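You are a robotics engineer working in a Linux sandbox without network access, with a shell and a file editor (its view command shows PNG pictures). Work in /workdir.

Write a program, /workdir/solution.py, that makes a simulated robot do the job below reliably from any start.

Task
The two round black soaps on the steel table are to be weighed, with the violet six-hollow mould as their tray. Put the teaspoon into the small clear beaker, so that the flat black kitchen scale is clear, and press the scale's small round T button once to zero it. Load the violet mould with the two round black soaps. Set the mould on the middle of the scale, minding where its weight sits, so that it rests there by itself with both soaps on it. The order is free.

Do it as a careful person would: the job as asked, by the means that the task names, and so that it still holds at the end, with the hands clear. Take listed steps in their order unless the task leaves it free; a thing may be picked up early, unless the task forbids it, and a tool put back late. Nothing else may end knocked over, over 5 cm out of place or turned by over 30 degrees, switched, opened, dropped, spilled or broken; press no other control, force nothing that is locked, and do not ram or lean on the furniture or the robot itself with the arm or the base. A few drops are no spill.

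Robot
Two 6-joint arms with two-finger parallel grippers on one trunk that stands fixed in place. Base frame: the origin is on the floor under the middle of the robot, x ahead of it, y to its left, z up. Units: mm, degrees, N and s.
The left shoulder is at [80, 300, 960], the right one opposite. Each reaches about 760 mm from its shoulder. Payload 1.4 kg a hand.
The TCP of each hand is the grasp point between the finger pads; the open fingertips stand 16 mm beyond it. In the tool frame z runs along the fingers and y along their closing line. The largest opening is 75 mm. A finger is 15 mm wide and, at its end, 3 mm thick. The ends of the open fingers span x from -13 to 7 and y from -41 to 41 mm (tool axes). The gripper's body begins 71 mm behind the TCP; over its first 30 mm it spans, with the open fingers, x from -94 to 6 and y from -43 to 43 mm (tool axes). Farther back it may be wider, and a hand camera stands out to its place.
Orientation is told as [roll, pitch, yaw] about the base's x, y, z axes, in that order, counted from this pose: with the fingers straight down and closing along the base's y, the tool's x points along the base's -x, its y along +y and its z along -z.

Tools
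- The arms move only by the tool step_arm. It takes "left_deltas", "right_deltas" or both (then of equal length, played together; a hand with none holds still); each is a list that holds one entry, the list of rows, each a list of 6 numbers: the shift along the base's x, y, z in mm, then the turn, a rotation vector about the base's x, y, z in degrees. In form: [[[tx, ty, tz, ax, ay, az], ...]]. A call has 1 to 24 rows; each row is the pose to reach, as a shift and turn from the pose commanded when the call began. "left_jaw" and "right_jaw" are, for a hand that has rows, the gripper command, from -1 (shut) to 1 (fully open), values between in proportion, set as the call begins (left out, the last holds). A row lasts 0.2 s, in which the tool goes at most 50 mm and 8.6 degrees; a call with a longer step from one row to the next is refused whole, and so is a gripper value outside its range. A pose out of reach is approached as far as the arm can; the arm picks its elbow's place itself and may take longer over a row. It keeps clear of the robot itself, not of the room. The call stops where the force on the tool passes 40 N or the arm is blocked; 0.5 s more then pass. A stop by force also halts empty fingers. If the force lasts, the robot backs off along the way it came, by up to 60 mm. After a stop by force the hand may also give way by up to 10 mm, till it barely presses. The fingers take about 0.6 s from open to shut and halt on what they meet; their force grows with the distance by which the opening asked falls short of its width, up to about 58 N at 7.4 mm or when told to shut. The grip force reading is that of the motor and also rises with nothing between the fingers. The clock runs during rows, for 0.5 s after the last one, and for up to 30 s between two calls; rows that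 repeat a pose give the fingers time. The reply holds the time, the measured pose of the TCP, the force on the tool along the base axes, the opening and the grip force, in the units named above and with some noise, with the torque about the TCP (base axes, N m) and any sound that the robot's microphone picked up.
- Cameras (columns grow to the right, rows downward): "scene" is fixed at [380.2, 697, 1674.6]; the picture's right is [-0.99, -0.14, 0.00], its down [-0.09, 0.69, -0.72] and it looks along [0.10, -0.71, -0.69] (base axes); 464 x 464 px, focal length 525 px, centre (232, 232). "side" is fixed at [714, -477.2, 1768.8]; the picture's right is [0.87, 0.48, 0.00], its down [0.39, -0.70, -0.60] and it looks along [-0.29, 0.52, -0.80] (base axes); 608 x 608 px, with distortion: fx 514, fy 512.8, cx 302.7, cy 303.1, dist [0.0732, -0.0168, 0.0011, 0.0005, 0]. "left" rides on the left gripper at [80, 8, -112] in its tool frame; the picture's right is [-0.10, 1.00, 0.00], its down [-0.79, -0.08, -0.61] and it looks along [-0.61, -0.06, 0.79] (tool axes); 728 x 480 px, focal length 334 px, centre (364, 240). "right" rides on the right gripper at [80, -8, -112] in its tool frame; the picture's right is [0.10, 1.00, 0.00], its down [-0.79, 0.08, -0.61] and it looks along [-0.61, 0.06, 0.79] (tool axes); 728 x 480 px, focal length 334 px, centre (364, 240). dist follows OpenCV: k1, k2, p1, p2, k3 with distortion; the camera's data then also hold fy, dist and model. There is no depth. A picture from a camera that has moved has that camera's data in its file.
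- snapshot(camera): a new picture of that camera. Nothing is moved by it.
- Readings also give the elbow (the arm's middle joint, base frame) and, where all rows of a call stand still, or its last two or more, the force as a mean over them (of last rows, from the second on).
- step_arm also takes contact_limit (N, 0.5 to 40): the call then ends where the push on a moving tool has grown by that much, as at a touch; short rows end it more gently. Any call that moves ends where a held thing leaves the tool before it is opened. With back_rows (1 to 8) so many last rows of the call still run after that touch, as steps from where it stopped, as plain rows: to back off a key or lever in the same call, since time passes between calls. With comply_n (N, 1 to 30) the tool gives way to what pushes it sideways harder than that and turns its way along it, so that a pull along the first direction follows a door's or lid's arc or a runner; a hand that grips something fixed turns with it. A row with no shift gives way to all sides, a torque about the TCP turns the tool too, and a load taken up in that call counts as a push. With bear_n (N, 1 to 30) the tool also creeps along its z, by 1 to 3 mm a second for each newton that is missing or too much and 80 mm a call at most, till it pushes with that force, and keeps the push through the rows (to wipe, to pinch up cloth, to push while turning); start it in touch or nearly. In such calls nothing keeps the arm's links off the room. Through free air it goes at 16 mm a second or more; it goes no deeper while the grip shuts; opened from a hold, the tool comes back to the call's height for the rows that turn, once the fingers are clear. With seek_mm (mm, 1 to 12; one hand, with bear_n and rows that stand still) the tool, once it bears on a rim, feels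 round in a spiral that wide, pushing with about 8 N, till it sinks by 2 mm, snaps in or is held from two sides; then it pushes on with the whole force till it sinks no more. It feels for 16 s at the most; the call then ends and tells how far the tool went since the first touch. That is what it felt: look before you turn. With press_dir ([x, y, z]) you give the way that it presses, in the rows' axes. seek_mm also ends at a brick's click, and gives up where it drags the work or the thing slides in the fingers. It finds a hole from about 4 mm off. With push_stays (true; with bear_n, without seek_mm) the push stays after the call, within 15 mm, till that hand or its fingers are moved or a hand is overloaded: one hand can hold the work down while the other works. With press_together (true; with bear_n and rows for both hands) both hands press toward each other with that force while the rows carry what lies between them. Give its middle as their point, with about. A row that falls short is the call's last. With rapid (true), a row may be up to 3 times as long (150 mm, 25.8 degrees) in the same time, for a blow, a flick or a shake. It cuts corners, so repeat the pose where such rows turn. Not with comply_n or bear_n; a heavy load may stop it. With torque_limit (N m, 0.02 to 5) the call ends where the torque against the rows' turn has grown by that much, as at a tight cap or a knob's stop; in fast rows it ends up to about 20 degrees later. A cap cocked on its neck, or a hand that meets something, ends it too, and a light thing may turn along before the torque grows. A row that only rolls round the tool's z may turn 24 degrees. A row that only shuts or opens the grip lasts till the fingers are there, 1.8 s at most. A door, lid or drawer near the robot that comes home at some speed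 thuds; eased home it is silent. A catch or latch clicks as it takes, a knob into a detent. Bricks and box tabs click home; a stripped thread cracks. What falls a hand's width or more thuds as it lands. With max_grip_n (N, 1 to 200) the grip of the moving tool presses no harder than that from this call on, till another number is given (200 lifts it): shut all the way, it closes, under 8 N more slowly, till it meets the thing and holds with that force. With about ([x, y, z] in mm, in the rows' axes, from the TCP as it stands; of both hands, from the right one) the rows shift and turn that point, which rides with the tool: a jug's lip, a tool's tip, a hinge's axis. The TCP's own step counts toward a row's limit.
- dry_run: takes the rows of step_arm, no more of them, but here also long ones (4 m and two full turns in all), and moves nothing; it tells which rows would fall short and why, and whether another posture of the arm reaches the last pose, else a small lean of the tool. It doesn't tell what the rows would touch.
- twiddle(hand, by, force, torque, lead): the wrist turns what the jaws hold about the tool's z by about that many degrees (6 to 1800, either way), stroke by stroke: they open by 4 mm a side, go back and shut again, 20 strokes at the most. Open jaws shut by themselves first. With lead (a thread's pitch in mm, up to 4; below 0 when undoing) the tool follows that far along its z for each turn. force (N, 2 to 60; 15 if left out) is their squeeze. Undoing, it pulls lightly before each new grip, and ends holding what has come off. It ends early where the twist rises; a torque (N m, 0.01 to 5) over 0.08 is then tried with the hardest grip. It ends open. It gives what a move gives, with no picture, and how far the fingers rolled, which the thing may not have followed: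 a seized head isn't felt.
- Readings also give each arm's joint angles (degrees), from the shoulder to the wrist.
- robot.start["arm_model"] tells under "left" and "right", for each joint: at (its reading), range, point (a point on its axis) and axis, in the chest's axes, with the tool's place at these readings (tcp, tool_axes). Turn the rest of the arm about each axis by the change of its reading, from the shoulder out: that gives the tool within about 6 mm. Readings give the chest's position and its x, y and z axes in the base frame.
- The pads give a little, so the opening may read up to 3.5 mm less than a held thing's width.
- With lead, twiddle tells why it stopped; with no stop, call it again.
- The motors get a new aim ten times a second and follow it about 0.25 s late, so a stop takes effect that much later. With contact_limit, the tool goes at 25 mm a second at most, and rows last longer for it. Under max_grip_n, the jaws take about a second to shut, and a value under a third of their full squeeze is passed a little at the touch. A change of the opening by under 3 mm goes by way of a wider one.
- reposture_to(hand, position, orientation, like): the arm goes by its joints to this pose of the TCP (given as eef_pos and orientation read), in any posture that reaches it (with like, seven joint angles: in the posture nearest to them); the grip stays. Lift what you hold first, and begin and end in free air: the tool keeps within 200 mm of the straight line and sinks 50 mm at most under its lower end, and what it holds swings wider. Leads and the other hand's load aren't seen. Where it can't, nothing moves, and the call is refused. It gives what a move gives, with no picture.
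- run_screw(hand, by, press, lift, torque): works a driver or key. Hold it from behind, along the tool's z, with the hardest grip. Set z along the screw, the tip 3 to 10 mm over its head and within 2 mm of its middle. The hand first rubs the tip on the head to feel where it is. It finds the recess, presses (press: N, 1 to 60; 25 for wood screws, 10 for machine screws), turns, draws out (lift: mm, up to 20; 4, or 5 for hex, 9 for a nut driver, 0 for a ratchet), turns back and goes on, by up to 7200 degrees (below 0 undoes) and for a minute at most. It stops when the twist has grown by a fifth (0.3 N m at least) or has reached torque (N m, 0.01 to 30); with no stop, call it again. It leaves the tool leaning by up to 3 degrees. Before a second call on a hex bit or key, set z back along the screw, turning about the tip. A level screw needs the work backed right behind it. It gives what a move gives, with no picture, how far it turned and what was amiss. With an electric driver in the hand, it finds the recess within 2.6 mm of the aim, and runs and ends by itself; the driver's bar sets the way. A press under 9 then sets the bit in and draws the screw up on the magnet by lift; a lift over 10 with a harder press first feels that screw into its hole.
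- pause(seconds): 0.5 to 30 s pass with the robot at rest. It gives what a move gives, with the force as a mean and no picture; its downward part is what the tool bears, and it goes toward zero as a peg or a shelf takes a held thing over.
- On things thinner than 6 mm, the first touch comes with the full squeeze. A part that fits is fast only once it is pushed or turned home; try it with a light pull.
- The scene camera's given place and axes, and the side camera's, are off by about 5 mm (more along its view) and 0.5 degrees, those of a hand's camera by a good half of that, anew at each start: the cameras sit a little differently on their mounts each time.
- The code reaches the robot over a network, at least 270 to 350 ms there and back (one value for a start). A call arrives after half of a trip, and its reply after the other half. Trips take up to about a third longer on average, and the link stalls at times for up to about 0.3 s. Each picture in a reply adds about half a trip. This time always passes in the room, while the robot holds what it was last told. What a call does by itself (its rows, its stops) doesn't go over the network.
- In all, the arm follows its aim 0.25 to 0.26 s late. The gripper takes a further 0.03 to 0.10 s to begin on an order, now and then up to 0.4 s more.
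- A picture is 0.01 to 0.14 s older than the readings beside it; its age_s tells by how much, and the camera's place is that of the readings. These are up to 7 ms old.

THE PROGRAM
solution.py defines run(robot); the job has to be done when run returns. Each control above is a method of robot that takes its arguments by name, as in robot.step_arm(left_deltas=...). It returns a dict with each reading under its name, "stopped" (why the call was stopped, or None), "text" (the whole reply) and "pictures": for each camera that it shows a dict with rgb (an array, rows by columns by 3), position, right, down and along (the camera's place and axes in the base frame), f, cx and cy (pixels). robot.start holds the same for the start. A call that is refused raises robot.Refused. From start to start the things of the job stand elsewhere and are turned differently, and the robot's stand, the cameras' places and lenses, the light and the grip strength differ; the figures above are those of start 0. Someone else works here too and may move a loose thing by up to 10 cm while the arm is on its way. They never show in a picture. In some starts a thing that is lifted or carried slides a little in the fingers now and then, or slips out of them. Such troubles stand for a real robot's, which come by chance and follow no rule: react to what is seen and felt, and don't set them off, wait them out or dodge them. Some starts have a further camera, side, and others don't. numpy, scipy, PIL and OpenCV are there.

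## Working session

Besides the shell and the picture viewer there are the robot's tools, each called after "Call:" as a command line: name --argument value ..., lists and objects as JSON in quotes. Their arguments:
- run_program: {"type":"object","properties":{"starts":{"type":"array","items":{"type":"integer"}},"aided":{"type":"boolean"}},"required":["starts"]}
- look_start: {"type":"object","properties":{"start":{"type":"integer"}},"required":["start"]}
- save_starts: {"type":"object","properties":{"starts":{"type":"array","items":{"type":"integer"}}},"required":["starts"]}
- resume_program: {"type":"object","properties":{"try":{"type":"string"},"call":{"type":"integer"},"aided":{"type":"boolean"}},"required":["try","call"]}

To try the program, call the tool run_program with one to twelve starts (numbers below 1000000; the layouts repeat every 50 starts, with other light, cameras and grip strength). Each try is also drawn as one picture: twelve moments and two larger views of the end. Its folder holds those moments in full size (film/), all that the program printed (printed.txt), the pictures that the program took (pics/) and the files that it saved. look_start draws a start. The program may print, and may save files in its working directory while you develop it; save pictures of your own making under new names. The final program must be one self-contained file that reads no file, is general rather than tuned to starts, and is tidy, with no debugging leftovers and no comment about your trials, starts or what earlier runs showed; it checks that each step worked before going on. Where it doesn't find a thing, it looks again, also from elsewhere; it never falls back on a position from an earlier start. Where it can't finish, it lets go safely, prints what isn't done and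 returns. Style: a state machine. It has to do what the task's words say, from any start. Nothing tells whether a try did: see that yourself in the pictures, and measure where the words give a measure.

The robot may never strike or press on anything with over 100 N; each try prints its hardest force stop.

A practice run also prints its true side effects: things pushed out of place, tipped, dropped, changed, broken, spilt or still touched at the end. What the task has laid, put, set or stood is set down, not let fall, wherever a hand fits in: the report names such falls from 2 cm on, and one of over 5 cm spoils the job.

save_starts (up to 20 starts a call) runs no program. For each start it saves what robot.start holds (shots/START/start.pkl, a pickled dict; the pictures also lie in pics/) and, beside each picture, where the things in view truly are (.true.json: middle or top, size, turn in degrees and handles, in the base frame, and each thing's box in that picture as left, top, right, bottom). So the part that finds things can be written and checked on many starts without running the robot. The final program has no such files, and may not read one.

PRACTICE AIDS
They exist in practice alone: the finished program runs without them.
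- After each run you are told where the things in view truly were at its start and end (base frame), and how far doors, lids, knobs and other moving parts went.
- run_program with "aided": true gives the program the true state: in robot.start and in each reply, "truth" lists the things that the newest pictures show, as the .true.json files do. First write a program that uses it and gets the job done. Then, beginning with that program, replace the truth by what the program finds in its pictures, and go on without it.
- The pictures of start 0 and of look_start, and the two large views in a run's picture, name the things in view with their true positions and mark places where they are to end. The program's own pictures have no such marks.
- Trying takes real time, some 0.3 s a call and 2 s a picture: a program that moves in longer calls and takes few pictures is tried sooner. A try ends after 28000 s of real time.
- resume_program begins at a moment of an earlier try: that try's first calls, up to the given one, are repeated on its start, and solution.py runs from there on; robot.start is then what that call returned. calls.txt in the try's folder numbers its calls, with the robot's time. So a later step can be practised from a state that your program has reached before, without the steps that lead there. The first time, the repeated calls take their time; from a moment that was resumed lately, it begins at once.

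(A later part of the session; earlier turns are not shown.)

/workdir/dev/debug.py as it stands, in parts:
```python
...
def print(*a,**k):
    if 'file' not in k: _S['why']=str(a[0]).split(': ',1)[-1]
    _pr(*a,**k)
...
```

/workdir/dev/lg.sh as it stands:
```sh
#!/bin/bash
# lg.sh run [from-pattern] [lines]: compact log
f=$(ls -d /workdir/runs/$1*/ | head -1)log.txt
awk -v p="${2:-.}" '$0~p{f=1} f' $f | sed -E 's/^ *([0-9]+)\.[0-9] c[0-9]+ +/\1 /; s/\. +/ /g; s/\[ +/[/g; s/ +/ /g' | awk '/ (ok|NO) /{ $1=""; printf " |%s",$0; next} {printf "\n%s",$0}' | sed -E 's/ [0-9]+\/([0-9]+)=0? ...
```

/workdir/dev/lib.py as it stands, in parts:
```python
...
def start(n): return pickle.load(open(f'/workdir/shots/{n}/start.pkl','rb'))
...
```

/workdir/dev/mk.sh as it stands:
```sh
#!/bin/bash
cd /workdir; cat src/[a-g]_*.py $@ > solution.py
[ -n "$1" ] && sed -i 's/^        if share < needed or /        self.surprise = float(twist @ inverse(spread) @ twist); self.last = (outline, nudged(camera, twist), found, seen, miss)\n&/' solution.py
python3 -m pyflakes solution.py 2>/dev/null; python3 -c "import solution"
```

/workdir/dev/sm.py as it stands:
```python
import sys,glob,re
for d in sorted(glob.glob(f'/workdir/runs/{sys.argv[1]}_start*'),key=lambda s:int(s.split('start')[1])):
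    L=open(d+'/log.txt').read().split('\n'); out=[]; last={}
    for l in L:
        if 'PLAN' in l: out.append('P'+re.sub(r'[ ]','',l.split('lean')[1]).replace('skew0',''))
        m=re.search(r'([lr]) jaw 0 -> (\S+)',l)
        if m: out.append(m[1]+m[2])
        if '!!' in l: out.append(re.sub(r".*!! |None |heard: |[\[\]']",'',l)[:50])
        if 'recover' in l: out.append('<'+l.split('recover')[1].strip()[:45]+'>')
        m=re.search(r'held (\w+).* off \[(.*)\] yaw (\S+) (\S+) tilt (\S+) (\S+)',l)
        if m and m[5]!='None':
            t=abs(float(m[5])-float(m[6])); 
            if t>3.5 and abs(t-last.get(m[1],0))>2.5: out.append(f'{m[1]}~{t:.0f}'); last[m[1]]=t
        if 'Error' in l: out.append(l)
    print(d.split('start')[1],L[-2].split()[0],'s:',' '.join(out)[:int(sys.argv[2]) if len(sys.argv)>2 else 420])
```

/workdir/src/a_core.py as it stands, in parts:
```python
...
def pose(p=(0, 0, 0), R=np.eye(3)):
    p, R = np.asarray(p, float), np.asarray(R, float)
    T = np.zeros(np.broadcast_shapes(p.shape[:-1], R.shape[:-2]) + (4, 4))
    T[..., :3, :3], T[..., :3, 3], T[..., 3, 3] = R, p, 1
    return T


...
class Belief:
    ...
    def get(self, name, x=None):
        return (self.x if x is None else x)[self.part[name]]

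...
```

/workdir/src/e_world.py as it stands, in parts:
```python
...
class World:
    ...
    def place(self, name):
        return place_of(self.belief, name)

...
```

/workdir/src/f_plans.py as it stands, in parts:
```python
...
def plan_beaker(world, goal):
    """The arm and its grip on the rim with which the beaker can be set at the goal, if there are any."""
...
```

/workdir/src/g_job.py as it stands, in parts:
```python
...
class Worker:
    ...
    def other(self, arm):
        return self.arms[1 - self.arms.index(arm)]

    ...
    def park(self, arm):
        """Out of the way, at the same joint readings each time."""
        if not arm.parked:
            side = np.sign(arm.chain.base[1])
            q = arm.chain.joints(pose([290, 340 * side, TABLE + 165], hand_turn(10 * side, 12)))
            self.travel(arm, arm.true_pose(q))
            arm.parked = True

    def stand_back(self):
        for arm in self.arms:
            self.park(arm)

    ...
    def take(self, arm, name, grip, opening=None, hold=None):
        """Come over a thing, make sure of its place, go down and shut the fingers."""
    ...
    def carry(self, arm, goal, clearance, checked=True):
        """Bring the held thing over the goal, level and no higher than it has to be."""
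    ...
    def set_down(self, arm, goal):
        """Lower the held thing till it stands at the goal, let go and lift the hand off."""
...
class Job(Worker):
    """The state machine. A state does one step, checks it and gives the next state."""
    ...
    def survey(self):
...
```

Call:
run_program --starts '[23,26,49,32,104,107,108,109,110,111,112,113]' --aided true

```text
start 23: the program ran to its end; ended at 351 s after 155 calls; force stops 0; side effects: none; picture: runs/029_start23/film.png
truly, at the start (base frame, mm): teaspoon middle [673.0, 145.0, 925.0], turned -138.0 degrees; lab beaker middle [688.0, 333.0, 947.0], turned 43.0 degrees; kitchen scale tare button middle [534.0, 95.0, 919.0], slid to -0.0 (shut 0.0, open 2.0); round charcoal soap middle [530.0, -280.0, 912.0], turned -90.0 degrees; left violet soap mould middle [570.0, -80.0, 915.0], turned 0.0 degrees; round charcoal soap middle [650.0, -280.0, 912.0], turned -90.0 degrees; kitchen scale pan top [638.0, 150.0, 918.0], turned -90.0 degrees; kitchen scale middle [620.0, 150.0, 909.0], turned -90.0 degrees
truly, at the end (base frame, mm): teaspoon middle [704.0, 295.0, 907.0], turned -152.0 degrees; lab beaker middle [688.0, 333.0, 947.0], turned 43.0 degrees; kitchen scale tare button middle [534.0, 95.0, 919.0], slid to -0.0 (shut 0.0, open 2.0); round charcoal soap middle [530.0, -280.0, 912.0], turned -90.0 degrees; left violet soap mould middle [570.0, -80.0, 915.0], turned 0.0 degrees; round charcoal soap middle [650.0, -280.0, 912.0], turned -90.0 degrees; kitchen scale pan top [638.0, 150.0, 918.0], turned -90.0 degrees; kitchen scale middle [620.0, 150.0, 909.0], turned -90.0 degrees
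truly, parts that move: kitchen scale tare button slides from 0 (shut) to 2 (open) mm: -0 at the start, -0 to -0 on the way, -0 at the end
clear_scale: the left arm was stopped: stopped in row 11 (left hand): the held thing left the tool; the commanded pose is now the measured one
clear_scale: the spoon is not where it was
insert_spoon: the left arm was stopped: stopped in row 22 (left hand): the held thing left the tool; the commanded pose is now the measured one
clear_scale: no hand can get the spoon into the beaker from where it lies
clear_scale: no hand can get the spoon into the beaker from where it lies
clear_scale: no hand can get the spoon into the beaker from where it lies
clear_scale: no hand can get the spoon into the beaker from where it lies
clear_scale: no hand can get the spoon into the beaker from where it lies
clear_scale: no hand can get the spoon into the beaker from where it lies
clear_scale: no hand can get the spoon into the beaker from where it lies
clear_scale: no hand can get the spoon into the beaker from where it lies
clear_scale: no hand can get the spoon into the beaker from where it lies
Not done: putting the spoon into the beaker: it does not show there
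Not done: zeroing the scale
Not done: loading the mould with both soaps
Not done: setting the mould on the middle of the scale
Not done: the last check

start 26: the program ran to its end; ended at 296 s after 166 calls; force stops 0; side effects: none; picture: runs/029_start26/film.png
truly, at the start (base frame, mm): teaspoon middle [673.0, 32.0, 925.0], turned 46.0 degrees; lab beaker middle [676.0, 227.0, 947.0], turned 130.0 degrees; kitchen scale tare button middle [534.0, -5.0, 919.0], slid to -0.0 (shut 0.0, open 2.0); round charcoal soap middle [530.0, -380.0, 912.0], turned -90.0 degrees; left violet soap mould middle [570.0, -180.0, 915.0], turned 0.0 degrees; round charcoal soap middle [650.0, -380.0, 912.0], turned -90.0 degrees; kitchen scale pan top [638.0, 50.0, 918.0], turned -90.0 degrees; kitchen scale middle [620.0, 50.0, 909.0], turned -90.0 degrees; splash goggles middle [816.0, 441.0, 919.0], turned -87.0 degrees
truly, at the end (base frame, mm): teaspoon middle [695.0, 241.0, 971.0], turned -131.0 degrees; lab beaker middle [676.0, 227.0, 947.0], turned 129.0 degrees; kitchen scale tare button middle [534.0, -5.0, 919.0], slid to -0.0 (shut 0.0, open 2.0); round charcoal soap middle [651.0, 16.0, 960.0], turned -56.0 degrees; left violet soap mould middle [635.0, 53.0, 933.0], turned 5.0 degrees; round charcoal soap middle [643.0, 94.0, 960.0], turned -60.0 degrees; kitchen scale pan top [638.0, 50.0, 918.0], turned -90.0 degrees
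truly, parts that move: kitchen scale tare button slides from 0 (shut) to 2 (open) mm: -0 at the start, -0 to 2 on the way, -0 at the end; blender's run key slides from 0 (shut) to 2 (open) mm: -0 at the start, -0 to -0 on the way, -0 at the end; induction plate heat dial turns from 210 (shut) to 0 (open) degrees: 210 at the start, 210 to 210 on the way, 210 at the end
Done.

start 49: the program ran to its end; ended at 397 s after 228 calls; force stops 0; side effects: none; picture: runs/029_start49/film.png
truly, at the start (base frame, mm): teaspoon middle [617.0, 72.0, 925.0], turned -103.0 degrees; lab beaker middle [589.0, 212.0, 947.0], turned -67.0 degrees; kitchen scale tare button middle [484.0, -5.0, 919.0], slid to -0.0 (shut 0.0, open 2.0); round charcoal soap middle [480.0, -380.0, 912.0], turned -90.0 degrees; left violet soap mould middle [520.0, -180.0, 915.0], turned 0.0 degrees; round charcoal soap middle [600.0, -380.0, 912.0], turned -90.0 degrees; kitchen scale pan top [588.0, 50.0, 918.0], turned -90.0 degrees; kitchen scale middle [570.0, 50.0, 909.0], turned -90.0 degrees
truly, at the end (base frame, mm): teaspoon middle [612.0, 238.0, 971.0], turned -156.0 degrees; lab beaker middle [592.0, 230.0, 947.0], turned -61.0 degrees; kitchen scale tare button middle [484.0, -5.0, 919.0], slid to -0.0 (shut 0.0, open 2.0); round charcoal soap middle [605.0, 22.0, 960.0], turned -30.0 degrees; left violet soap mould middle [586.0, 51.0, 933.0], turned 10.0 degrees; round charcoal soap middle [588.0, 95.0, 960.0], turned -52.0 degrees; kitchen scale pan top [588.0, 50.0, 918.0], turned -90.0 degrees; kitchen scale middle [570.0, 50.0, 909.0], turned -90.0 degrees
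truly, parts that move: kitchen scale tare button slides from 0 (shut) to 2 (open) mm: -0 at the start, -0 to 2 on the way, -0 at the end; induction plate heat dial turns from 210 (shut) to 0 (open) degrees: 210 at the start, 210 to 210 on the way, 210 at the end
load_soap: the soap 1 is not where it was
set_mould: the mould is not held well (0.2 mm)
Done.

start 32: the program ran to its end; ended at 307 s after 172 calls; force stops 0; side effects: none; picture: runs/029_start32/film.png
truly, at the start (base frame, mm): teaspoon middle [585.0, 182.0, 925.0], turned -155.0 degrees; lab beaker middle [646.0, 381.0, 947.0], turned -68.0 degrees; kitchen scale tare button middle [534.0, 95.0, 919.0], slid to -0.0 (shut 0.0, open 2.0); round charcoal soap middle [530.0, -280.0, 912.0], turned -90.0 degrees; left violet soap mould middle [570.0, -80.0, 915.0], turned 0.0 degrees; round charcoal soap middle [650.0, -280.0, 912.0], turned -90.0 degrees; kitchen scale pan top [638.0, 150.0, 918.0], turned -90.0 degrees; kitchen scale middle [620.0, 150.0, 909.0], turned -90.0 degrees
truly, at the end (base frame, mm): teaspoon middle [663.0, 393.0, 970.0], turned -147.0 degrees; lab beaker middle [647.0, 381.0, 947.0], turned -68.0 degrees; kitchen scale tare button middle [534.0, 95.0, 919.0], slid to -0.0 (shut 0.0, open 2.0); round charcoal soap middle [650.0, 111.0, 960.0], turned -53.0 degrees; left violet soap mould middle [634.0, 149.0, 933.0], turned 10.0 degrees; round charcoal soap middle [636.0, 190.0, 960.0], turned -55.0 degrees; kitchen scale pan top [638.0, 150.0, 918.0], turned -90.0 degrees; kitchen scale middle [620.0, 150.0, 909.0], turned -90.0 degrees
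truly, parts that move: kitchen scale tare button slides from 0 (shut) to 2 (open) mm: -0 at the start, -0 to 2 on the way, -0 at the end; induction plate heat dial turns from 210 (shut) to 0 (open) degrees: 210 at the start, 210 to 210 on the way, 210 at the end
load_soap: the soap 2 is not where it was
Done.

start 104: the program ran to its end; ended at 275 s after 163 calls; force stops 0; side effects: beaker was pushed out of place; picture: runs/029_start104/film.png
truly, at the start (base frame, mm): teaspoon middle [612.0, 74.0, 925.0], turned 12.0 degrees; lab beaker middle [515.0, 307.0, 947.0], turned -51.0 degrees; kitchen scale tare button middle [484.0, 45.0, 919.0], slid to -0.0 (shut 0.0, open 2.0); round charcoal soap middle [480.0, -330.0, 912.0], turned -90.0 degrees; left violet soap mould middle [520.0, -130.0, 915.0], turned 0.0 degrees; round charcoal soap middle [600.0, -330.0, 912.0], turned -90.0 degrees; kitchen scale pan top [588.0, 100.0, 918.0], turned -90.0 degrees; kitchen scale middle [570.0, 100.0, 909.0], turned -90.0 degrees
truly, at the end (base frame, mm): teaspoon middle [546.0, 290.0, 970.0], turned -34.0 degrees; lab beaker middle [559.0, 274.0, 947.0], turned -48.0 degrees; kitchen scale tare button middle [484.0, 45.0, 919.0], slid to -0.0 (shut 0.0, open 2.0); round charcoal soap middle [600.0, 67.0, 960.0], turned -49.0 degrees; left violet soap mould middle [583.0, 103.0, 933.0], turned 11.0 degrees; round charcoal soap middle [586.0, 145.0, 960.0], turned -52.0 degrees; kitchen scale pan top [588.0, 100.0, 918.0], turned -90.0 degrees; kitchen scale middle [570.0, 100.0, 909.0], turned -90.0 degrees
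truly, parts that move: kitchen scale tare button slides from 0 (shut) to 2 (open) mm: -0 at the start, -0 to 1.4 on the way, -0 at the end; blender's run key slides from 0 (shut) to 2 (open) mm: -0 at the start, -0 to -0 on the way, -0 at the end
Done.

start 107: the program ran to its end; ended at 264 s after 156 calls; force stops 0; side effects: none; picture: runs/029_start107/film.png
truly, at the start (base frame, mm): teaspoon middle [639.0, 108.0, 925.0], turned -54.0 degrees; lab beaker middle [523.0, 353.0, 947.0], turned 65.0 degrees; kitchen scale tare button middle [484.0, 45.0, 919.0], slid to -0.0 (shut 0.0, open 2.0); round charcoal soap middle [480.0, -330.0, 912.0], turned -90.0 degrees; left violet soap mould middle [520.0, -130.0, 915.0], turned 0.0 degrees; round charcoal soap middle [600.0, -330.0, 912.0], turned -90.0 degrees; kitchen scale pan top [588.0, 100.0, 918.0], turned -90.0 degrees; kitchen scale middle [570.0, 100.0, 909.0], turned -90.0 degrees
truly, at the end (base frame, mm): teaspoon middle [523.0, 349.0, 963.0], turned 57.0 degrees; lab beaker middle [525.0, 356.0, 947.0], turned 65.0 degrees; kitchen scale tare button middle [484.0, 45.0, 919.0], slid to -0.0 (shut 0.0, open 2.0); round charcoal soap middle [600.0, 61.0, 960.0], turned -43.0 degrees; left violet soap mould middle [585.0, 98.0, 933.0], turned 10.0 degrees; round charcoal soap middle [589.0, 139.0, 960.0], turned -53.0 degrees; kitchen scale pan top [588.0, 100.0, 918.0], turned -90.0 degrees; kitchen scale middle [570.0, 100.0, 909.0], turned -90.0 degrees
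truly, parts that move: kitchen scale tare button slides from 0 (shut) to 2 (open) mm: -0 at the start, -0 to 2 on the way, -0 at the end; blender's run key slides from 0 (shut) to 2 (open) mm: -0 at the start, -0 to -0 on the way, -0 at the end
load_soap: the soap 2 is not where it was
Done.

start 108: the program ran to its end; ended at 275 s after 158 calls; force stops 0; side effects: none; picture: runs/029_start108/film.png
truly, at the start (base frame, mm): teaspoon middle [598.0, 2.0, 925.0], turned -9.0 degrees; lab beaker middle [575.0, 334.0, 947.0], turned -14.0 degrees; kitchen scale tare button middle [484.0, -5.0, 919.0], slid to -0.0 (shut 0.0, open 2.0); round charcoal soap middle [480.0, -380.0, 912.0], turned -90.0 degrees; left violet soap mould middle [520.0, -180.0, 915.0], turned 0.0 degrees; round charcoal soap middle [600.0, -380.0, 912.0], turned -90.0 degrees; kitchen scale pan top [588.0, 50.0, 918.0], turned -90.0 degrees; kitchen scale middle [570.0, 50.0, 909.0], turned -90.0 degrees
truly, at the end (base frame, mm): teaspoon middle [576.0, 343.0, 964.0], turned -72.0 degrees; lab beaker middle [575.0, 334.0, 947.0], turned -14.0 degrees; kitchen scale tare button middle [484.0, -5.0, 919.0], slid to -0.0 (shut 0.0, open 2.0); round charcoal soap middle [602.0, 17.0, 960.0], turned -39.0 degrees; left violet soap mould middle [585.0, 53.0, 933.0], turned 10.0 degrees; round charcoal soap middle [588.0, 94.0, 960.0], turned -53.0 degrees; kitchen scale pan top [588.0, 50.0, 918.0], turned -90.0 degrees; kitchen scale middle [570.0, 50.0, 909.0], turned -90.0 degrees
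truly, parts that move: kitchen scale tare button slides from 0 (shut) to 2 (open) mm: -0 at the start, -0 to 2 on the way, -0 at the end
clear_scale: the spoon is not where it was
Done.

start 109: the program ran to its end; ended at 243 s after 143 calls; force stops 0; side effects: none; picture: runs/029_start109/film.png
truly, at the start (base frame, mm): teaspoon middle [502.0, 131.0, 925.0], turned -158.0 degrees; lab beaker middle [584.0, 333.0, 947.0], turned -51.0 degrees; kitchen scale tare button middle [434.0, 45.0, 919.0], slid to -0.0 (shut 0.0, open 2.0); round charcoal soap middle [430.0, -330.0, 912.0], turned -90.0 degrees; left violet soap mould middle [470.0, -130.0, 915.0], turned 0.0 degrees; round charcoal soap middle [550.0, -330.0, 912.0], turned -90.0 degrees; kitchen scale pan top [538.0, 100.0, 918.0], turned -90.0 degrees; kitchen scale middle [520.0, 100.0, 909.0], turned -90.0 degrees; splash goggles middle [716.0, 491.0, 919.0], turned -87.0 degrees
truly, at the end (base frame, mm): teaspoon middle [595.0, 337.0, 964.0], turned -148.0 degrees; lab beaker middle [588.0, 333.0, 947.0], turned -55.0 degrees; kitchen scale tare button middle [434.0, 45.0, 919.0], slid to -0.0 (shut 0.0, open 2.0); round charcoal soap middle [551.0, 64.0, 960.0], turned -44.0 degrees; left violet soap mould middle [534.0, 100.0, 933.0], turned 9.0 degrees; round charcoal soap middle [538.0, 142.0, 960.0], turned -50.0 degrees; kitchen scale pan top [538.0, 100.0, 918.0], turned -90.0 degrees; kitchen scale middle [520.0, 100.0, 909.0], turned -90.0 degrees
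truly, parts that move: kitchen scale tare button slides from 0 (shut) to 2 (open) mm: -0 at the start, -0 to 2 on the way, -0 at the end; induction plate heat dial turns from 210 (shut) to 0 (open) degrees: 210 at the start, 210 to 210 on the way, 210 at the end
Done.

start 110: the program ran to its end; ended at 286 s after 172 calls; force stops 0; side effects: none; picture: runs/029_start110/film.png
truly, at the start (base frame, mm): teaspoon middle [596.0, 73.0, 925.0], turned -169.0 degrees; lab beaker middle [612.0, 354.0, 947.0], turned 35.0 degrees; kitchen scale tare button middle [534.0, 45.0, 919.0], slid to -0.0 (shut 0.0, open 2.0); round charcoal soap middle [530.0, -330.0, 912.0], turned -90.0 degrees; left violet soap mould middle [570.0, -130.0, 915.0], turned 0.0 degrees; round charcoal soap middle [650.0, -330.0, 912.0], turned -90.0 degrees; kitchen scale pan top [638.0, 100.0, 918.0], turned -90.0 degrees; kitchen scale middle [620.0, 100.0, 909.0], turned -90.0 degrees; splash goggles middle [816.0, 491.0, 919.0], turned -87.0 degrees
truly, at the end (base frame, mm): teaspoon middle [619.0, 362.0, 964.0], turned -156.0 degrees; lab beaker middle [612.0, 354.0, 947.0], turned 35.0 degrees; kitchen scale tare button middle [534.0, 45.0, 919.0], slid to -0.0 (shut 0.0, open 2.0); round charcoal soap middle [649.0, 62.0, 960.0], turned -53.0 degrees; left violet soap mould middle [633.0, 98.0, 933.0], turned 9.0 degrees; round charcoal soap middle [636.0, 140.0, 960.0], turned -56.0 degrees; kitchen scale pan top [638.0, 100.0, 918.0], turned -90.0 degrees; kitchen scale middle [620.0, 100.0, 909.0], turned -90.0 degrees
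truly, parts that move: kitchen scale tare button slides from 0 (shut) to 2 (open) mm: -0 at the start, -0 to 2 on the way, -0 at the end; blender's run key slides from 0 (shut) to 2 (open) mm: -0 at the start, -0 to -0 on the way, -0 at the end
Done.

start 111: the program ran to its end; ended at 263 s after 156 calls; force stops 0; side effects: none; picture: runs/029_start111/film.png
truly, at the start (base frame, mm): teaspoon middle [600.0, 121.0, 925.0], turned -3.0 degrees; lab beaker middle [555.0, 291.0, 947.0], turned -10.0 degrees; kitchen scale tare button middle [484.0, 95.0, 919.0], slid to -0.0 (shut 0.0, open 2.0); round charcoal soap middle [480.0, -280.0, 912.0], turned -90.0 degrees; left violet soap mould middle [520.0, -80.0, 915.0], turned 0.0 degrees; round charcoal soap middle [600.0, -280.0, 912.0], turned -90.0 degrees; kitchen scale pan top [588.0, 150.0, 918.0], turned -90.0 degrees; kitchen scale middle [570.0, 150.0, 909.0], turned -90.0 degrees
truly, at the end (base frame, mm): teaspoon middle [558.0, 312.0, 964.0], turned 67.0 degrees; lab beaker middle [558.0, 320.0, 947.0], turned -6.0 degrees; kitchen scale tare button middle [484.0, 95.0, 919.0], slid to -0.0 (shut 0.0, open 2.0); round charcoal soap middle [604.0, 110.0, 960.0], turned -63.0 degrees; left violet soap mould middle [586.0, 145.0, 933.0], turned 9.0 degrees; round charcoal soap middle [589.0, 186.0, 960.0], turned -53.0 degrees; kitchen scale pan top [588.0, 150.0, 918.0], turned -90.0 degrees; kitchen scale middle [570.0, 150.0, 909.0], turned -90.0 degrees
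truly, parts that move: kitchen scale tare button slides from 0 (shut) to 2 (open) mm: -0 at the start, -0 to 2 on the way, -0 at the end; blender's run key slides from 0 (shut) to 2 (open) mm: -0 at the start, -0 to -0 on the way, -0 at the end
Done.

start 112: the program ran to its end; ended at 248 s after 143 calls; force stops 0; side effects: none; picture: runs/029_start112/film.png
truly, at the start (base frame, mm): teaspoon middle [517.0, 135.0, 925.0], turned -96.0 degrees; lab beaker middle [553.0, 381.0, 947.0], turned 151.0 degrees; kitchen scale tare button middle [484.0, 45.0, 919.0], slid to -0.0 (shut 0.0, open 2.0); round charcoal soap middle [480.0, -330.0, 912.0], turned -90.0 degrees; left violet soap mould middle [520.0, -130.0, 915.0], turned 0.0 degrees; round charcoal soap middle [600.0, -330.0, 912.0], turned -90.0 degrees; kitchen scale pan top [588.0, 100.0, 918.0], turned -90.0 degrees; kitchen scale middle [570.0, 100.0, 909.0], turned -90.0 degrees
truly, at the end (base frame, mm): teaspoon middle [561.0, 402.0, 971.0], turned -115.0 degrees; lab beaker middle [553.0, 381.0, 947.0], turned 151.0 degrees; kitchen scale tare button middle [484.0, 45.0, 919.0], slid to -0.0 (shut 0.0, open 2.0); round charcoal soap middle [604.0, 65.0, 960.0], turned -49.0 degrees; left violet soap mould middle [587.0, 102.0, 933.0], turned 10.0 degrees; round charcoal soap middle [590.0, 143.0, 960.0], turned -52.0 degrees; kitchen scale pan top [588.0, 100.0, 918.0], turned -90.0 degrees; kitchen scale middle [570.0, 100.0, 909.0], turned -90.0 degrees
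truly, parts that move: kitchen scale tare button slides from 0 (shut) to 2 (open) mm: -0 at the start, -0 to 2 on the way, -0 at the end
Done.

start 113: the program ran to its end; ended at 306 s after 172 calls; force stops 0; side effects: none; picture: runs/029_start113/film.png
truly, at the start (base frame, mm): teaspoon middle [531.0, 167.0, 925.0], turned -133.0 degrees; lab beaker middle [510.0, 389.0, 947.0], turned 78.0 degrees; kitchen scale tare button middle [484.0, 95.0, 919.0], slid to -0.0 (shut 0.0, open 2.0); round charcoal soap middle [480.0, -280.0, 912.0], turned -90.0 degrees; left violet soap mould middle [520.0, -80.0, 915.0], turned 0.0 degrees; round charcoal soap middle [600.0, -280.0, 912.0], turned -90.0 degrees; kitchen scale pan top [588.0, 150.0, 918.0], turned -90.0 degrees; kitchen scale middle [570.0, 150.0, 909.0], turned -90.0 degrees
truly, at the end (base frame, mm): teaspoon middle [517.0, 413.0, 971.0], turned -117.0 degrees; lab beaker middle [510.0, 389.0, 947.0], turned 78.0 degrees; kitchen scale tare button middle [484.0, 95.0, 919.0], slid to -0.0 (shut 0.0, open 2.0); round charcoal soap middle [604.0, 113.0, 960.0], turned -63.0 degrees; left violet soap mould middle [584.0, 149.0, 933.0], turned 9.0 degrees; round charcoal soap middle [588.0, 193.0, 960.0], turned -54.0 degrees; kitchen scale pan top [588.0, 150.0, 918.0], turned -90.0 degrees; kitchen scale middle [570.0, 150.0, 909.0], turned -90.0 degrees
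truly, parts that move: kitchen scale tare button slides from 0 (shut) to 2 (open) mm: -0 at the start, -0 to 2 on the way, -0 at the end
clear_scale: the spoon is not where it was
Done.
```

```bash
cd /workdir; python3 dev/sm.py 029 330; dev/lg.sh 029_start104 'clear_scale' 75
```

```text
23 302.8 s: P[-5,180,47,10]skew-30relay l6.0 stopped in row 11 (left hand): the held thing left <the left arm was stopped: stopped in row 11 (> P[-5,0,2,20]skew15relay l2.3 P[-20,180,-20,10] <the spoon is not where it was> P[-20,0,40,10]relay l6.7 P[-20,180,-20,0] l6.9 stopped in row 22 (left hand): the held thing left <the left arm was sto
26 295.7 s: P[-20,0,47,-20]skew-30relay l1.6 P[-20,180,-12,-20] l6.6 l0.0 click r63.0 r63.0 r19.5
32 306.5 s: P[-5,0,10,20]skew30relay l2.4 P[-20,180,-20,10] l6.4 l0.0 click r62.3 <the soap 2 is not where it was> r63.1 l18.3
49 396.6 s: l6.6 P[-5,0,32,20]skew45relay l2.5 P[-20,180,-12,10] l2.1 l0.0 click r62.8 <the soap 1 is not where it was> r63.3 r19.4 <the mould is not held well (0.2 mm)> r19.3
104 274.7 s: l5.5 P[-40,0,40,0] l7.4 l0.2 click r63.3 r63.0 r19.1
107 263.6 s: P[-30,0,40,10] l6.5 l0.0 click r63.0 <the soap 2 is not where it was> r63.0 l19.2
108 275.2 s: P[-40,0,40,0] <the spoon is not where it was> P[-30,0,40,10] l6.7 l0.1 click r63.0 r63.1 r20.2
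109 242.8 s: P[-30,180,17,10] l6.7 l0.1 click r62.4 r62.9 l18.6
110 285.4 s: P[-20,180,40,10]relay l6.4 P[-20,180,2,20] l6.1 l0.0 click r63.1 r62.7 l19.7
111 263.1 s: l4.9 P[-40,0,32,0] l7.0 l0.1 click r62.9 r63.0 l19.2
112 247.5 s: P[-20,180,-20,0] l6.9 l0.0 click r63.4 r62.9 l18.4
113 306.1 s: P[-20,180,-5,20] <the spoon is not where it was> P[-20,0,-12,20]relay l2.4 P[-20,180,-20,10] l6.1 l0.1 click r62.9 r62.9 l19.7

75 ===== clear_scale 
75 PLAN along,flip,pitch,lean [-40, 0, 40, 0] skew 0 
75 -- take left spoon
83 l 8r [553 66 984.] tilt 40 miss [-3 2.4 0.1] 0.6 w 26.9 F 14 mg 5 
83 pic 17 left | ok mould n47 1.00 s3 [-9.7 0.7] -0 | ok scale n93 .94 s3 [-7.3 0 ] 0 | NO beaker n34 .26 s0 [-6.4 0.3] | ok spoon n100 .74 s1 [-9.4 -1 ] -1
85 l 2r [554 65 944.] tilt 40 miss [-2 0.9 -0.9] 0.6 w 26.9 F 8 mg 11 
85 pic 18 left | ok mould n49 1.00 s0 [-9.7 0.6] -0 | ok scale n112 .96 s15 [-7.3 0.3] 0 | NO beaker n15 .07 s0 [-6.4 0.4] | ok spoon n92 .77 s0 [-9.2 -1 ] -1
87 l 1r [556 64 944.] tilt 40 miss [0.2 -0.4 -0.4] 0.2 w 26.9 F 7 mg 13 
89 l 3r [556 64 934.] tilt 40 miss [0.1 0.1 3.1] 0.2 w 26.9 F 7 mg 14 T
90 l 2r [556 65 934.] tilt 41 miss [0.3 1.2 4.8] 0.7 w 18.0 F 6 mg 15 T
93 l jaw 0 -> 7.4
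94 l 3r [557 64 960.] tilt 41 miss [0.2 -0.7 1.4] 0.5 w 7.4 F 6 mg 13 
94 ===== insert_spoon 
104 l 35r [532 267 1136.] tilt 55 miss [0.5 -0.9 -1 ] 0.7 w 7.4 F 8 mg 5 
104 pic 19 scene
104 pic 20 side | ok beaker n94 .99 s4 [-6.6 0.3]
106 l 1r [532 266 1136.] tilt 56 miss [0.2 -0.9 0.1] 0.3 w 7.4 F 9 mg 13 
109 l 10r [536 267 1025.] tilt 56 miss [0.9 -0.2 1.9] 0.6 w 7.4 F 1 mg 15 
110 l 1r [536 267 1024.] tilt 56 miss [1 -0 1.1] 0.5 w 7.4 F 2 mg 18 T
112 l jaw 32 -> 32.4
115 l 7r [508 232 1084.] tilt 56 miss [-0.1 1 1.9] 0.4 w 32.4 F 6 mg 18 
115 ===== check_beaker 
120 l 20r [279 336 1068.] tilt 10 miss [-0.8 -1.3 2.4] 0.4 w 74.9 F 3 mg 4 
120 pic 21 scene
120 pic 22 side
120 -- find beaker
123 l 6r [469 279 1089.] tilt 25 miss [-0.4 0.2 0.9] 0.5 w 74.9 F 8 mg 4 
123 pic 23 left | ok mould n49 1.00 s2 [-9.5 1 ] -0 | ok scale n125 .90 s4 [-7.1 0.6] 0 | ok beaker n105 .73 s0 [-6.5 0.2]
123 in beaker True
123 ===== zero_scale 
123 pic 24 scene
123 pic 25 side | ok mould n311 1.00 s0 [-9.3 1 ] -0 | ok scale n169 .96 s1 [-7.1 0.8] 0 | ok soap 1 n52 1.00 s0 [-10.9 0 ] | ok soap 2 n52 .94 s0 [-10.2 1 ] | ok beaker n105 .77 s1 [-6.4 0.3] | ok mould n109 .52 s0 [-9.1 1.2] -0 | ok scale n44 1.00 s2 [-7.1 1
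128 l 10r [473 44 984.] tilt 25 miss [-2.5 -2.1 -3.3] 0.4 w 42.1 F 8 mg 4 
128 pic 26 left | ok mould n228 .96 s3 [-9.3 1.3] -0 | ok scale n124 .89 s6 [-7.2 0.9] 0 | NO soap 1 n27 .19 s0 [-10.7 0.2] | NO soap 2 n51 .47 s0 [-10.2 1.3]
131 l 2r [474 48 953.] tilt 24 miss [-1.4 1.5 -3.9] 0.8 w 40.2 F 3 mg 14 
132 l 1r [476 47 955.] tilt 25 miss [0.5 -0.3 -1.4] 0.2 w 40.2 F 4 mg 16 
132 pic 27 left | ok mould n200 .86 s15 [-9.3 1.2] -0 | ok scale n114 .90 s19 [-7 0.8] 0 | NO soap 2 n46 .33 s0 [-10.1 1.2]
137 l jaw 0 -> 0.2
138 l 1r [476 47 947.] tilt 25 miss [0.5 0.3 -0.6] 0.1 w 0.2 F 5 mg 17 
140 !! None ['heard: click']
140 l 4r [476 46 936.] tilt 26 miss [0.5 -0.6 10.1] 1.0 w 0.2 F 9 mg 17 T [0.1 1 0.5 -0.4 0.1 -0 ] [0.1 0.6 0.4 -0.4 -0.1 -0.3]
142 l 4r [476 46 988.] tilt 27 miss [0.2 -0.3 2.5] 0.6 w 0.2 F 6 mg 13 
142 ===== load_soap 
142 pic 28 scene
142 pic 29 side | ok mould n311 1.00 s0 [-9.2 1.1] -0 | ok scale n169 .99 s1 [-8.5 0.8] -0 | ok soap 1 n52 1.00 s0 [-10.4 0.3] | ok soap 2 n52 .94 s0 [-9.9 1.2] | ok beaker n105 .78 s0 [-6.3 0.6] | ok mould n108 .91 s0 [-9.1 1.2] -0 | ok scale n133 .85 s3 [-7.
147 l 13r [279 337 1063.] tilt 10 miss [-1.2 -1.3 -2.6] 0.4 w 75.1 F 4 mg 4 
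147 -- take right soap 1
150 r 9r [581 -332 972.] tilt 30 miss [-3.3 -2.9 0.5] 0.7 w 75.1 F 7 mg 7 
150 pic 30 right | ok mould n48 .79 s3 [-8.9 1.3] -0 | ok soap 1 n57 .72 s1 [-10 0.5]
152 r 2r [585 -332 952.] tilt 30 miss [0.9 -2.5 2.4] 0.5 w 75.1 F 1 mg 14 
153 r 1r [585 -327 949.] tilt 30 miss [0.8 2.7 -0.1] 0.8 w 75.1 F 5 mg 15 
155 r 1r [585 -329 948.] tilt 30 miss [0.8 0.3 -1.3] 0.3 w 75.1 F 11 mg 15 
155 pic 31 right | ok mould n46 .76 s3 [-8.8 1.2] -0 | ok soap 1 n57 .77 s0 [-9.9 0.5]
156 r 1r [583 -329 949.] tilt 30 miss [-0.9 0.6 0 ] 0.3 w 75.1 F 3 mg 15 
158 r 4r [584 -328 920.] tilt 30 miss [-0.6 1 -2.3] 0.4 w 75.1 F 2 mg 16 
160 r 1r [585 -330 919.] tilt 30 miss [0.6 -0.4 -3.6] 0.1 w 75.1 F 4 mg 17 T
162 r jaw 0 -> 63.3
162 -- carry right
165 r 7r [586 -329 971.] tilt 30 miss [0.6 0.6 2.7] 0.5 w 63.3 F 2 mg 13 
172 r 24r [514 -95 968.] tilt 30 miss [-2.1 -3 -0.4] 0.4 w 63.3 F 5 mg 14 
172 pic 32 right | ok mould n151 .81 s4 [-9.2 1.2] -0 | ok scale n93 .91 s5 [-7.3 1.3] -0 | NO beaker n43 .05 s0 [-6 0.6]
172 -- set_down right
173 r 1r [518 -91 965.] tilt 30 miss [2.4 0.7 -0.8] 0.3 w 63.3 F 7 mg 17 
175 r 5r [518 -90 948.] tilt 30 miss [2.1 1.8 0.2] 0.2 w 63.3 F 7 mg 18 T
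177 r 1r [518 -91 948.] tilt 30 miss [2.3 0.7 0.9] 0.2 w 63.3 F 6 mg 19 T
179 r jaw 75 -> 74.9
180 r 4r [519 -91 995.] tilt 30 miss [1 0.3 -2.7] 0.1 w 74.9 F 1 mg 14 
180 pic 33 right | ok mould n163 .90 s1 [-8.3 0.6] -1 | ok scale n106 .97 s9 [-6.9 1.9] -0 | ok soap 1 n58 .76 s0 [-10 -2.] | NO beaker n43 .16 s0 [-6.1 1.2]
180 ===== load_soap 
180 pic 34 scene
180 pic 35 side | ok mould n268 .99 s1 [-9.2 1 ] -0 | ok scale n169 .98 s1 [-7.2 2.2] -0 | ok soap 1 n53 .47 s0 [-9.9 -1.7] | ok soap 2 n52 .94 s0 [-10.1 1.9] | ok beaker n105 .55 s0 [-6.1 1.3] | ok mould n208 .97 s0 [-9.2 1.2] -0 | ok scale n133 .89 s1 [-7.1 
180 -- take right soap 2
185 r 9r [467 -327 967.] tilt 24 miss [2 0.8 -6.4] 1.0 w 74.9 F 3 mg 9 
185 pic 36 right | ok mould n122 .89 s2 [-9.4 1.1] -0 | NO soap 1 n19 .37 s0 [-10.1 -1.7] | ok soap 2 n58 .88 s1 [-10.3 1.7]
```

```bash
cd /workdir; dev/lg.sh 029_start104 '.' 48 | cut -c1-230; head -30 runs/029_start104/calls.txt | cut -c1-150 | tail -3
```

```text
0 ===== rise 
2 l 5r [306 298 1024.] tilt 12 miss [-0.7 -1.6 -1.1] 0.2 w 75.2 F 3 mg 13 
4 r 5r [309 -300 1024.] tilt 12 miss [0.7 -0.3 -1.2] 0.2 w 75.1 F 4 mg 13 
4 ===== survey 
5 l 2r [288 340 1067.] tilt 11 miss [-0.8 -0.2 3.3] 0.4 w 75.2 F 2 mg 4 
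7 r 2r [287 -341 1066.] tilt 12 miss [-1.7 -1.6 2.3] 0.3 w 75.1 F 2 mg 4 
7 pic 1 scene
7 pic 2 side
7 cand mould [(0.87, [506.0, -133.0, 900.0]), (0.63, [467.0, -169.0, 900.0]), (0.16, [419.0, 221.0, 900.0])] | ok mould n311 1.00 s3 [-3.9 -0.2] 0
7 -- calibrate left
12 l 12r [439 19 1060.] tilt 31 miss [4.7 1.4 1.5] 0.8 w 75.2 F 9 mg 4 
12 pic 3 left
12 pic 4 scene
12 pic 5 side | ok mould n311 1.00 s0 [-3.1 -0.2] 0 | ok mould n197 .99 s0 [-2.3 1.7] -0 | ok mould n285 1.00 s1 [-4.1 0.8] -0
12 -- find scale
12 cand scale [(0.74, [569.0, 101.0, 900.0]), (0.4, [650.0, 293.0, 900.0]), (0.31, [758.0, -157.0, 900.0])]
12 cand scale [(0.75, [566.0, 101.0, 900.0]), (0.41, [809.0, -523.0, 900.0])]
16 l 4r [490 128 1051.] tilt 26 miss [1.2 -3.5 2.1] 0.8 w 75.2 F 2 mg 8 
16 pic 6 left | ok mould n259 1.00 s7 [-6.6 3.3] -0
16 cand scale [(0.61, [566.0, 104.0, 900.0]), (0.27, [396.0, 107.0, 900.0]), (0.23, [619.0, 83.0, 900.0])] | ok scale n152 .86 s5 [-4.1 3.8] 0
16 -- find beaker
16 cand beaker [(0.51, [512.0, 308.0, 900.0]), (0.18, [812.0, -36.0, 900.0]), (0.1, [808.0, -160.0, 900.0])]
16 cand beaker [(0.53, [512.0, 311.0, 900.0]), (0.11, [718.0, -92.0, 900.0])]
21 l 6r [426 315 1085.] tilt 25 miss [-3.7 5.4 -2.4] 0.8 w 75.2 F 5 mg 9 
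21 pic 7 left | ok mould n40 1.00 s2 [-6.2 2.8] -0 | ok scale n116 .89 s5 [-3.3 2.6] 0
21 cand beaker [(0.5, [556.0, 235.0, 900.0]), (0.07, [415.0, 271.0, 900.0]), (0.04, [630.0, 474.0, 900.0])] | ok beaker n90 .77 s0 [-2.7 2.3]
21 -- calibrate right
23 l 4r [282 339 1066.] tilt 11 miss [-1.4 -0 0.3] 0.3 w 75.2 F 5 mg 4 
26 r 7r [431 -187 1070.] tilt 25 miss [2 0.9 2.1] 0.8 w 75.1 F 4 mg 5 
26 pic 8 right
26 pic 9 scene
26 pic 10 side | ok mould n311 1.00 s0 [-5.1 2.5] -0 | ok mould n311 1.00 s0 [-4.9 2.6] -0 | ok mould n286 .96 s3 [-6.3 2.1] -0
26 -- find soap 1
26 cand soap 1 [(0.74, [594.0, -326.0, 900.0]), (0.54, [752.0, 314.0, 900.0]), (0.3, [598.0, 34.0, 918.0])]
26 cand soap 1 [(0.66, [594.0, -328.0, 900.0]), (0.36, [578.0, -248.0, 930.0]), (0.27, [640.0, 68.0, 918.0])]
31 r 5r [514 -323 1052.] tilt 26 miss [2.5 -0.8 0.3] 0.7 w 75.1 F 10 mg 10 
31 pic 11 right | ok mould n145 .96 s9 [-9.2 1.6] -0
31 cand soap 1 [(0.76, [591.0, -329.0, 900.0]), (0.74, [591.0, -329.0, 900.0]), (0.69, [587.0, -329.0, 900.0])] | ok soap 1 n55 .93 s0 [-10.9 0.4]
31 -- find soap 2
31 cand soap 2 [(0.71, [468.0, -328.0, 900.0]), (0.55, [750.0, 312.0, 900.0]), (0.3, [596.0, 34.0, 918.0])]
31 cand soap 2 [(0.41, [470.0, -324.0, 900.0]), (0.37, [576.0, -250.0, 930.0]), (0.27, [638.0, 66.0, 918.0])]
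35 r 3r [411 -323 1060.] tilt 15 miss [0.4 1.4 -3.9] 0.2 w 75.1 F 4 mg 9 
35 pic 12 right | ok mould n249 .97 s4 [-9.4 0.9] -0 | NO scale n28 .86 s3 [-6.6 0.7] 0 | ok soap 1 n54 .94 s0 [-11 -0.2]
35 cand soap 2 [(0.79, [469.0, -329.0, 900.0]), (0.77, [469.0, -329.0, 900.0]), (0.53, [467.0, -327.0, 900.0])] | ok soap 2 n56 1.00 s0 [-10.5 0.9]
35 ===== seek_spoon 
38 r 4r [279 -330 1062.] tilt 8 miss [1.2 3 -1.5] 0.6 w 75.1 F 2 mg 4 
41 l 10r [459 140 1076.] tilt 25 miss [-1.4 -1.6 0.6] 0.3 w 75.2 F 5 mg 4 
28 46.2 s snapshot
29 48.0 s step_arm
30 49.2 s step_arm
```

View /workdir/runs/029_start104/film.png

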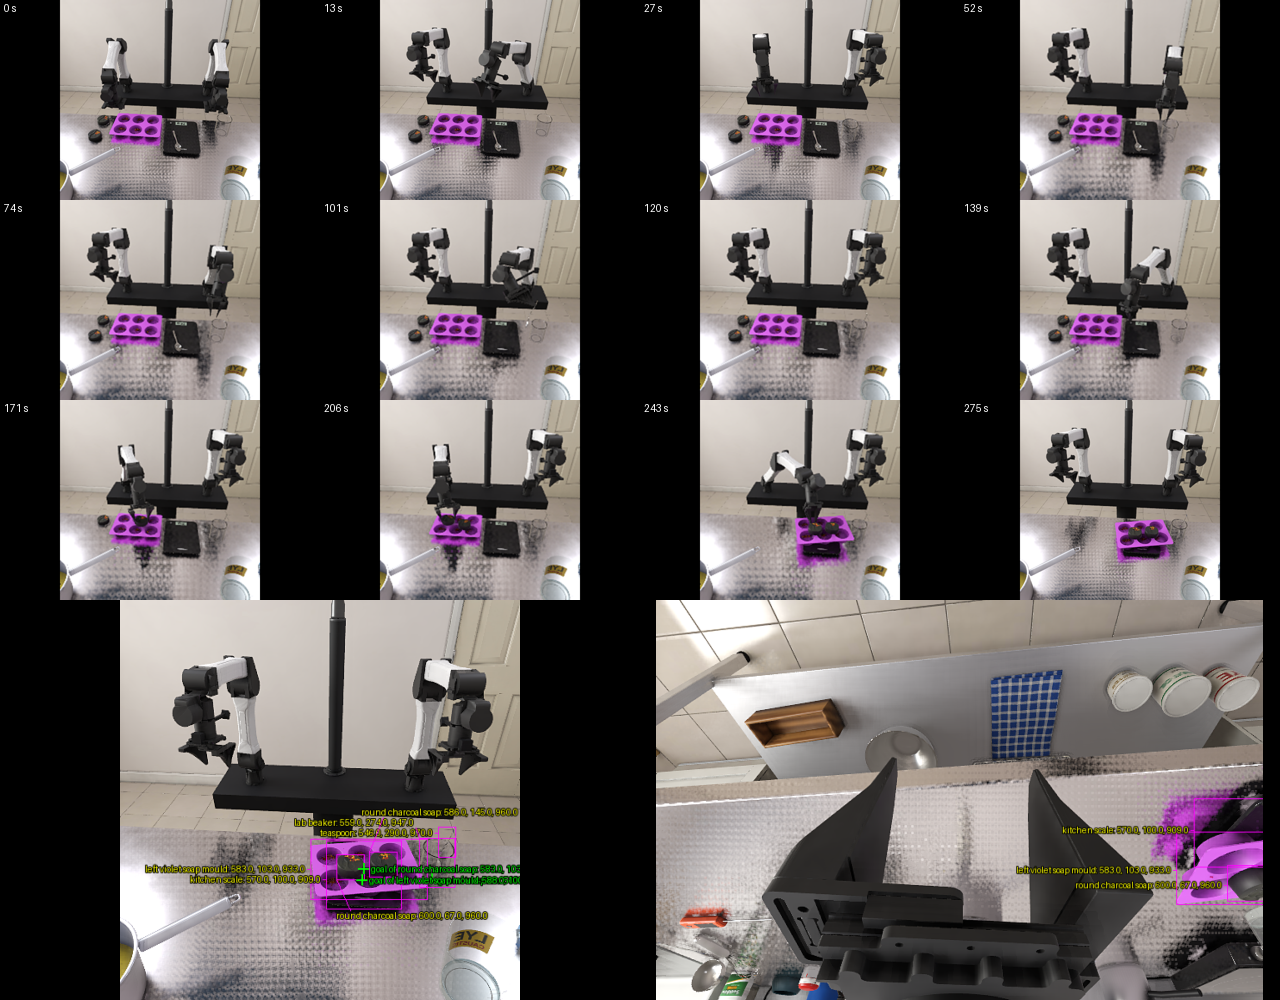

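```bash
cd /workdir; cat > dev/trace.py <<'E'
# trace.py pattern name : true places of a thing over the pictures of runs
import sys,glob,pickle,numpy as np
for d in sorted(glob.glob(f'/workdir/runs/{sys.argv[1]}')):
    out=[];last=None
    for f in sorted(glob.glob(d+'/v*.pkl')):
        try: t=pickle.load(open(f,'rb'))['truth'].get(sys.argv[2],[])
        except Exception: continue
        t=[x for x in t if 'centre' in x]
        if not t: continue
        c=np.array(t[0]['centre'])
        if last is None or np.linalg.norm(c-last)>3: out.append((int(f[-7:-4]),c.round().astype(int).tolist(),t[0].get('yaw'))); last=c
    if len(out)>int(sys.argv[3]): print(d.split('/')[-1],out)
E
python3 dev/trace.py '02[0-9]_start*' beaker 1; ls runs/029_start104 | grep -v pkl; cat runs/029_start104/printed.txt
```

```text
020_start11 [(1, [555, 291, 947], -10.0), (21, [557, 323, 947], -9.0)]
022_start49 [(1, [589, 212, 947], -67.0), (23, [588, 228, 947], -62.0)]
024_start2 [(1, [452, 356, 947], -168.0), (54, [450, 359, 947], -169.0)]
024_start26 [(1, [676, 227, 947], 130.0), (33, [762, 224, 947], 130.0)]
024_start3 [(1, [467, 223, 947], -140.0), (3, [513, 200, 947], -140.0), (23, [513, 214, 947], -140.0)]
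024_start49 [(1, [589, 212, 947], -67.0), (23, [589, 229, 947], -63.0)]
027_start104 [(1, [515, 307, 947], -51.0), (25, [513, 310, 947], -52.0), (122, [494, 369, 947], -58.0)]
027_start49 [(1, [589, 212, 947], -67.0), (16, [589, 229, 947], -55.0)]
029_start104 [(1, [515, 307, 947], -51.0), (7, [559, 233, 947], -51.0), (16, [559, 274, 947], -48.0)]
029_start107 [(1, [523, 353, 947], 65.0), (18, [525, 356, 947], 65.0)]
029_start109 [(1, [584, 333, 947], -51.0), (19, [588, 333, 947], -55.0)]
029_start111 [(1, [555, 291, 947], -10.0), (16, [558, 320, 947], -6.0)]
029_start49 [(1, [589, 212, 947], -67.0), (16, [592, 230, 947], -61.0)]
calls.txt
film
film.png
log.txt
pics
printed.txt
solution.py
Done.
```

```bash
cd /workdir; sed -n 12,20p runs/029_start104/calls.txt; ls shots | head -60 | tr '\n' ' '; cat > dev/exp_back.py <<'E'

import pickle
GOAL=(515,300)
def run(robot):
    class R:
        Refused=robot.Refused
        def snapshot(s,camera): return robot.snapshot(camera=camera)
        def step_arm(s,**k): return robot.step_arm(**k)
    r=R(); r.start=dict(robot.start)
    if 'arm_model' not in r.start: r.start['arm_model']=pickle.load(open('/workdir/shots/4/start.pkl','rb'))['arm_model']
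    r.start['pictures']={c:robot.snapshot(camera=c)['pictures'][c] for c in ('scene','side','left','right')}
    j=Job(r); w=j.world
    j.survey()
    b=w.place('beaker'); off=w.place('scale')[:2,3]-[570,100]
    goal=pose([*(np.array(GOAL)+off),b[2,3]],b[:3,:3])
    arm,grip=plan_beaker(w,goal)
    j.park(j.other(arm)); j.take(arm,'beaker',grip); j.carry(arm,goal,10); j.set_down(arm,goal); j.stand_back()
E
dev/mk.sh dev/exp_back.py
```

```text
12 17.3 s snapshot
13 21.3 s step_arm
14 21.6 s snapshot
15 23.9 s step_arm
16 26.4 s step_arm
17 26.8 s snapshot
18 27.3 s snapshot
19 27.8 s snapshot
20 31.5 s step_arm
0 1 10 11 12 13 14 15 17 18 19 2 20 21 22 23 24 25 26 27 28 29 3 30 31 32 33 34 35 36 37 38 39 4 40 41 42 43 44 45 46 47 48 49 5 6 7 8 9 
```

Call:
resume_program --try "029_start104" --call 15

```text
start 104: the program ran to its end; ended at 92 s after 45 calls; force stops 0; side effects: none; picture: runs/030_start104/film.png
truly, at the start (base frame, mm): teaspoon middle [612.0, 74.0, 925.0], turned 12.0 degrees; lab beaker middle [515.0, 307.0, 947.0], turned -51.0 degrees; kitchen scale tare button middle [484.0, 45.0, 919.0], slid to -0.0 (shut 0.0, open 2.0); round charcoal soap middle [480.0, -330.0, 912.0], turned -90.0 degrees; left violet soap mould middle [520.0, -130.0, 915.0], turned 0.0 degrees; round charcoal soap middle [600.0, -330.0, 912.0], turned -90.0 degrees; kitchen scale pan top [588.0, 100.0, 918.0], turned -90.0 degrees; kitchen scale middle [570.0, 100.0, 909.0], turned -90.0 degrees
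truly, at the end (base frame, mm): teaspoon middle [612.0, 74.0, 925.0], turned 12.0 degrees; lab beaker middle [515.0, 299.0, 947.0], turned -47.0 degrees; kitchen scale tare button middle [484.0, 45.0, 919.0], slid to -0.0 (shut 0.0, open 2.0); round charcoal soap middle [480.0, -330.0, 912.0], turned -90.0 degrees; left violet soap mould middle [520.0, -130.0, 915.0], turned 0.0 degrees; round charcoal soap middle [600.0, -330.0, 912.0], turned -90.0 degrees; kitchen scale pan top [588.0, 100.0, 918.0], turned -90.0 degrees; kitchen scale middle [570.0, 100.0, 909.0], turned -90.0 degrees
truly, parts that move: kitchen scale tare button slides from 0 (shut) to 2 (open) mm: -0 at the start, -0 to -0 on the way, -0 at the end; blender's run key slides from 0 (shut) to 2 (open) mm: -0 at the start, -0 to -0 on the way, -0 at the end
```

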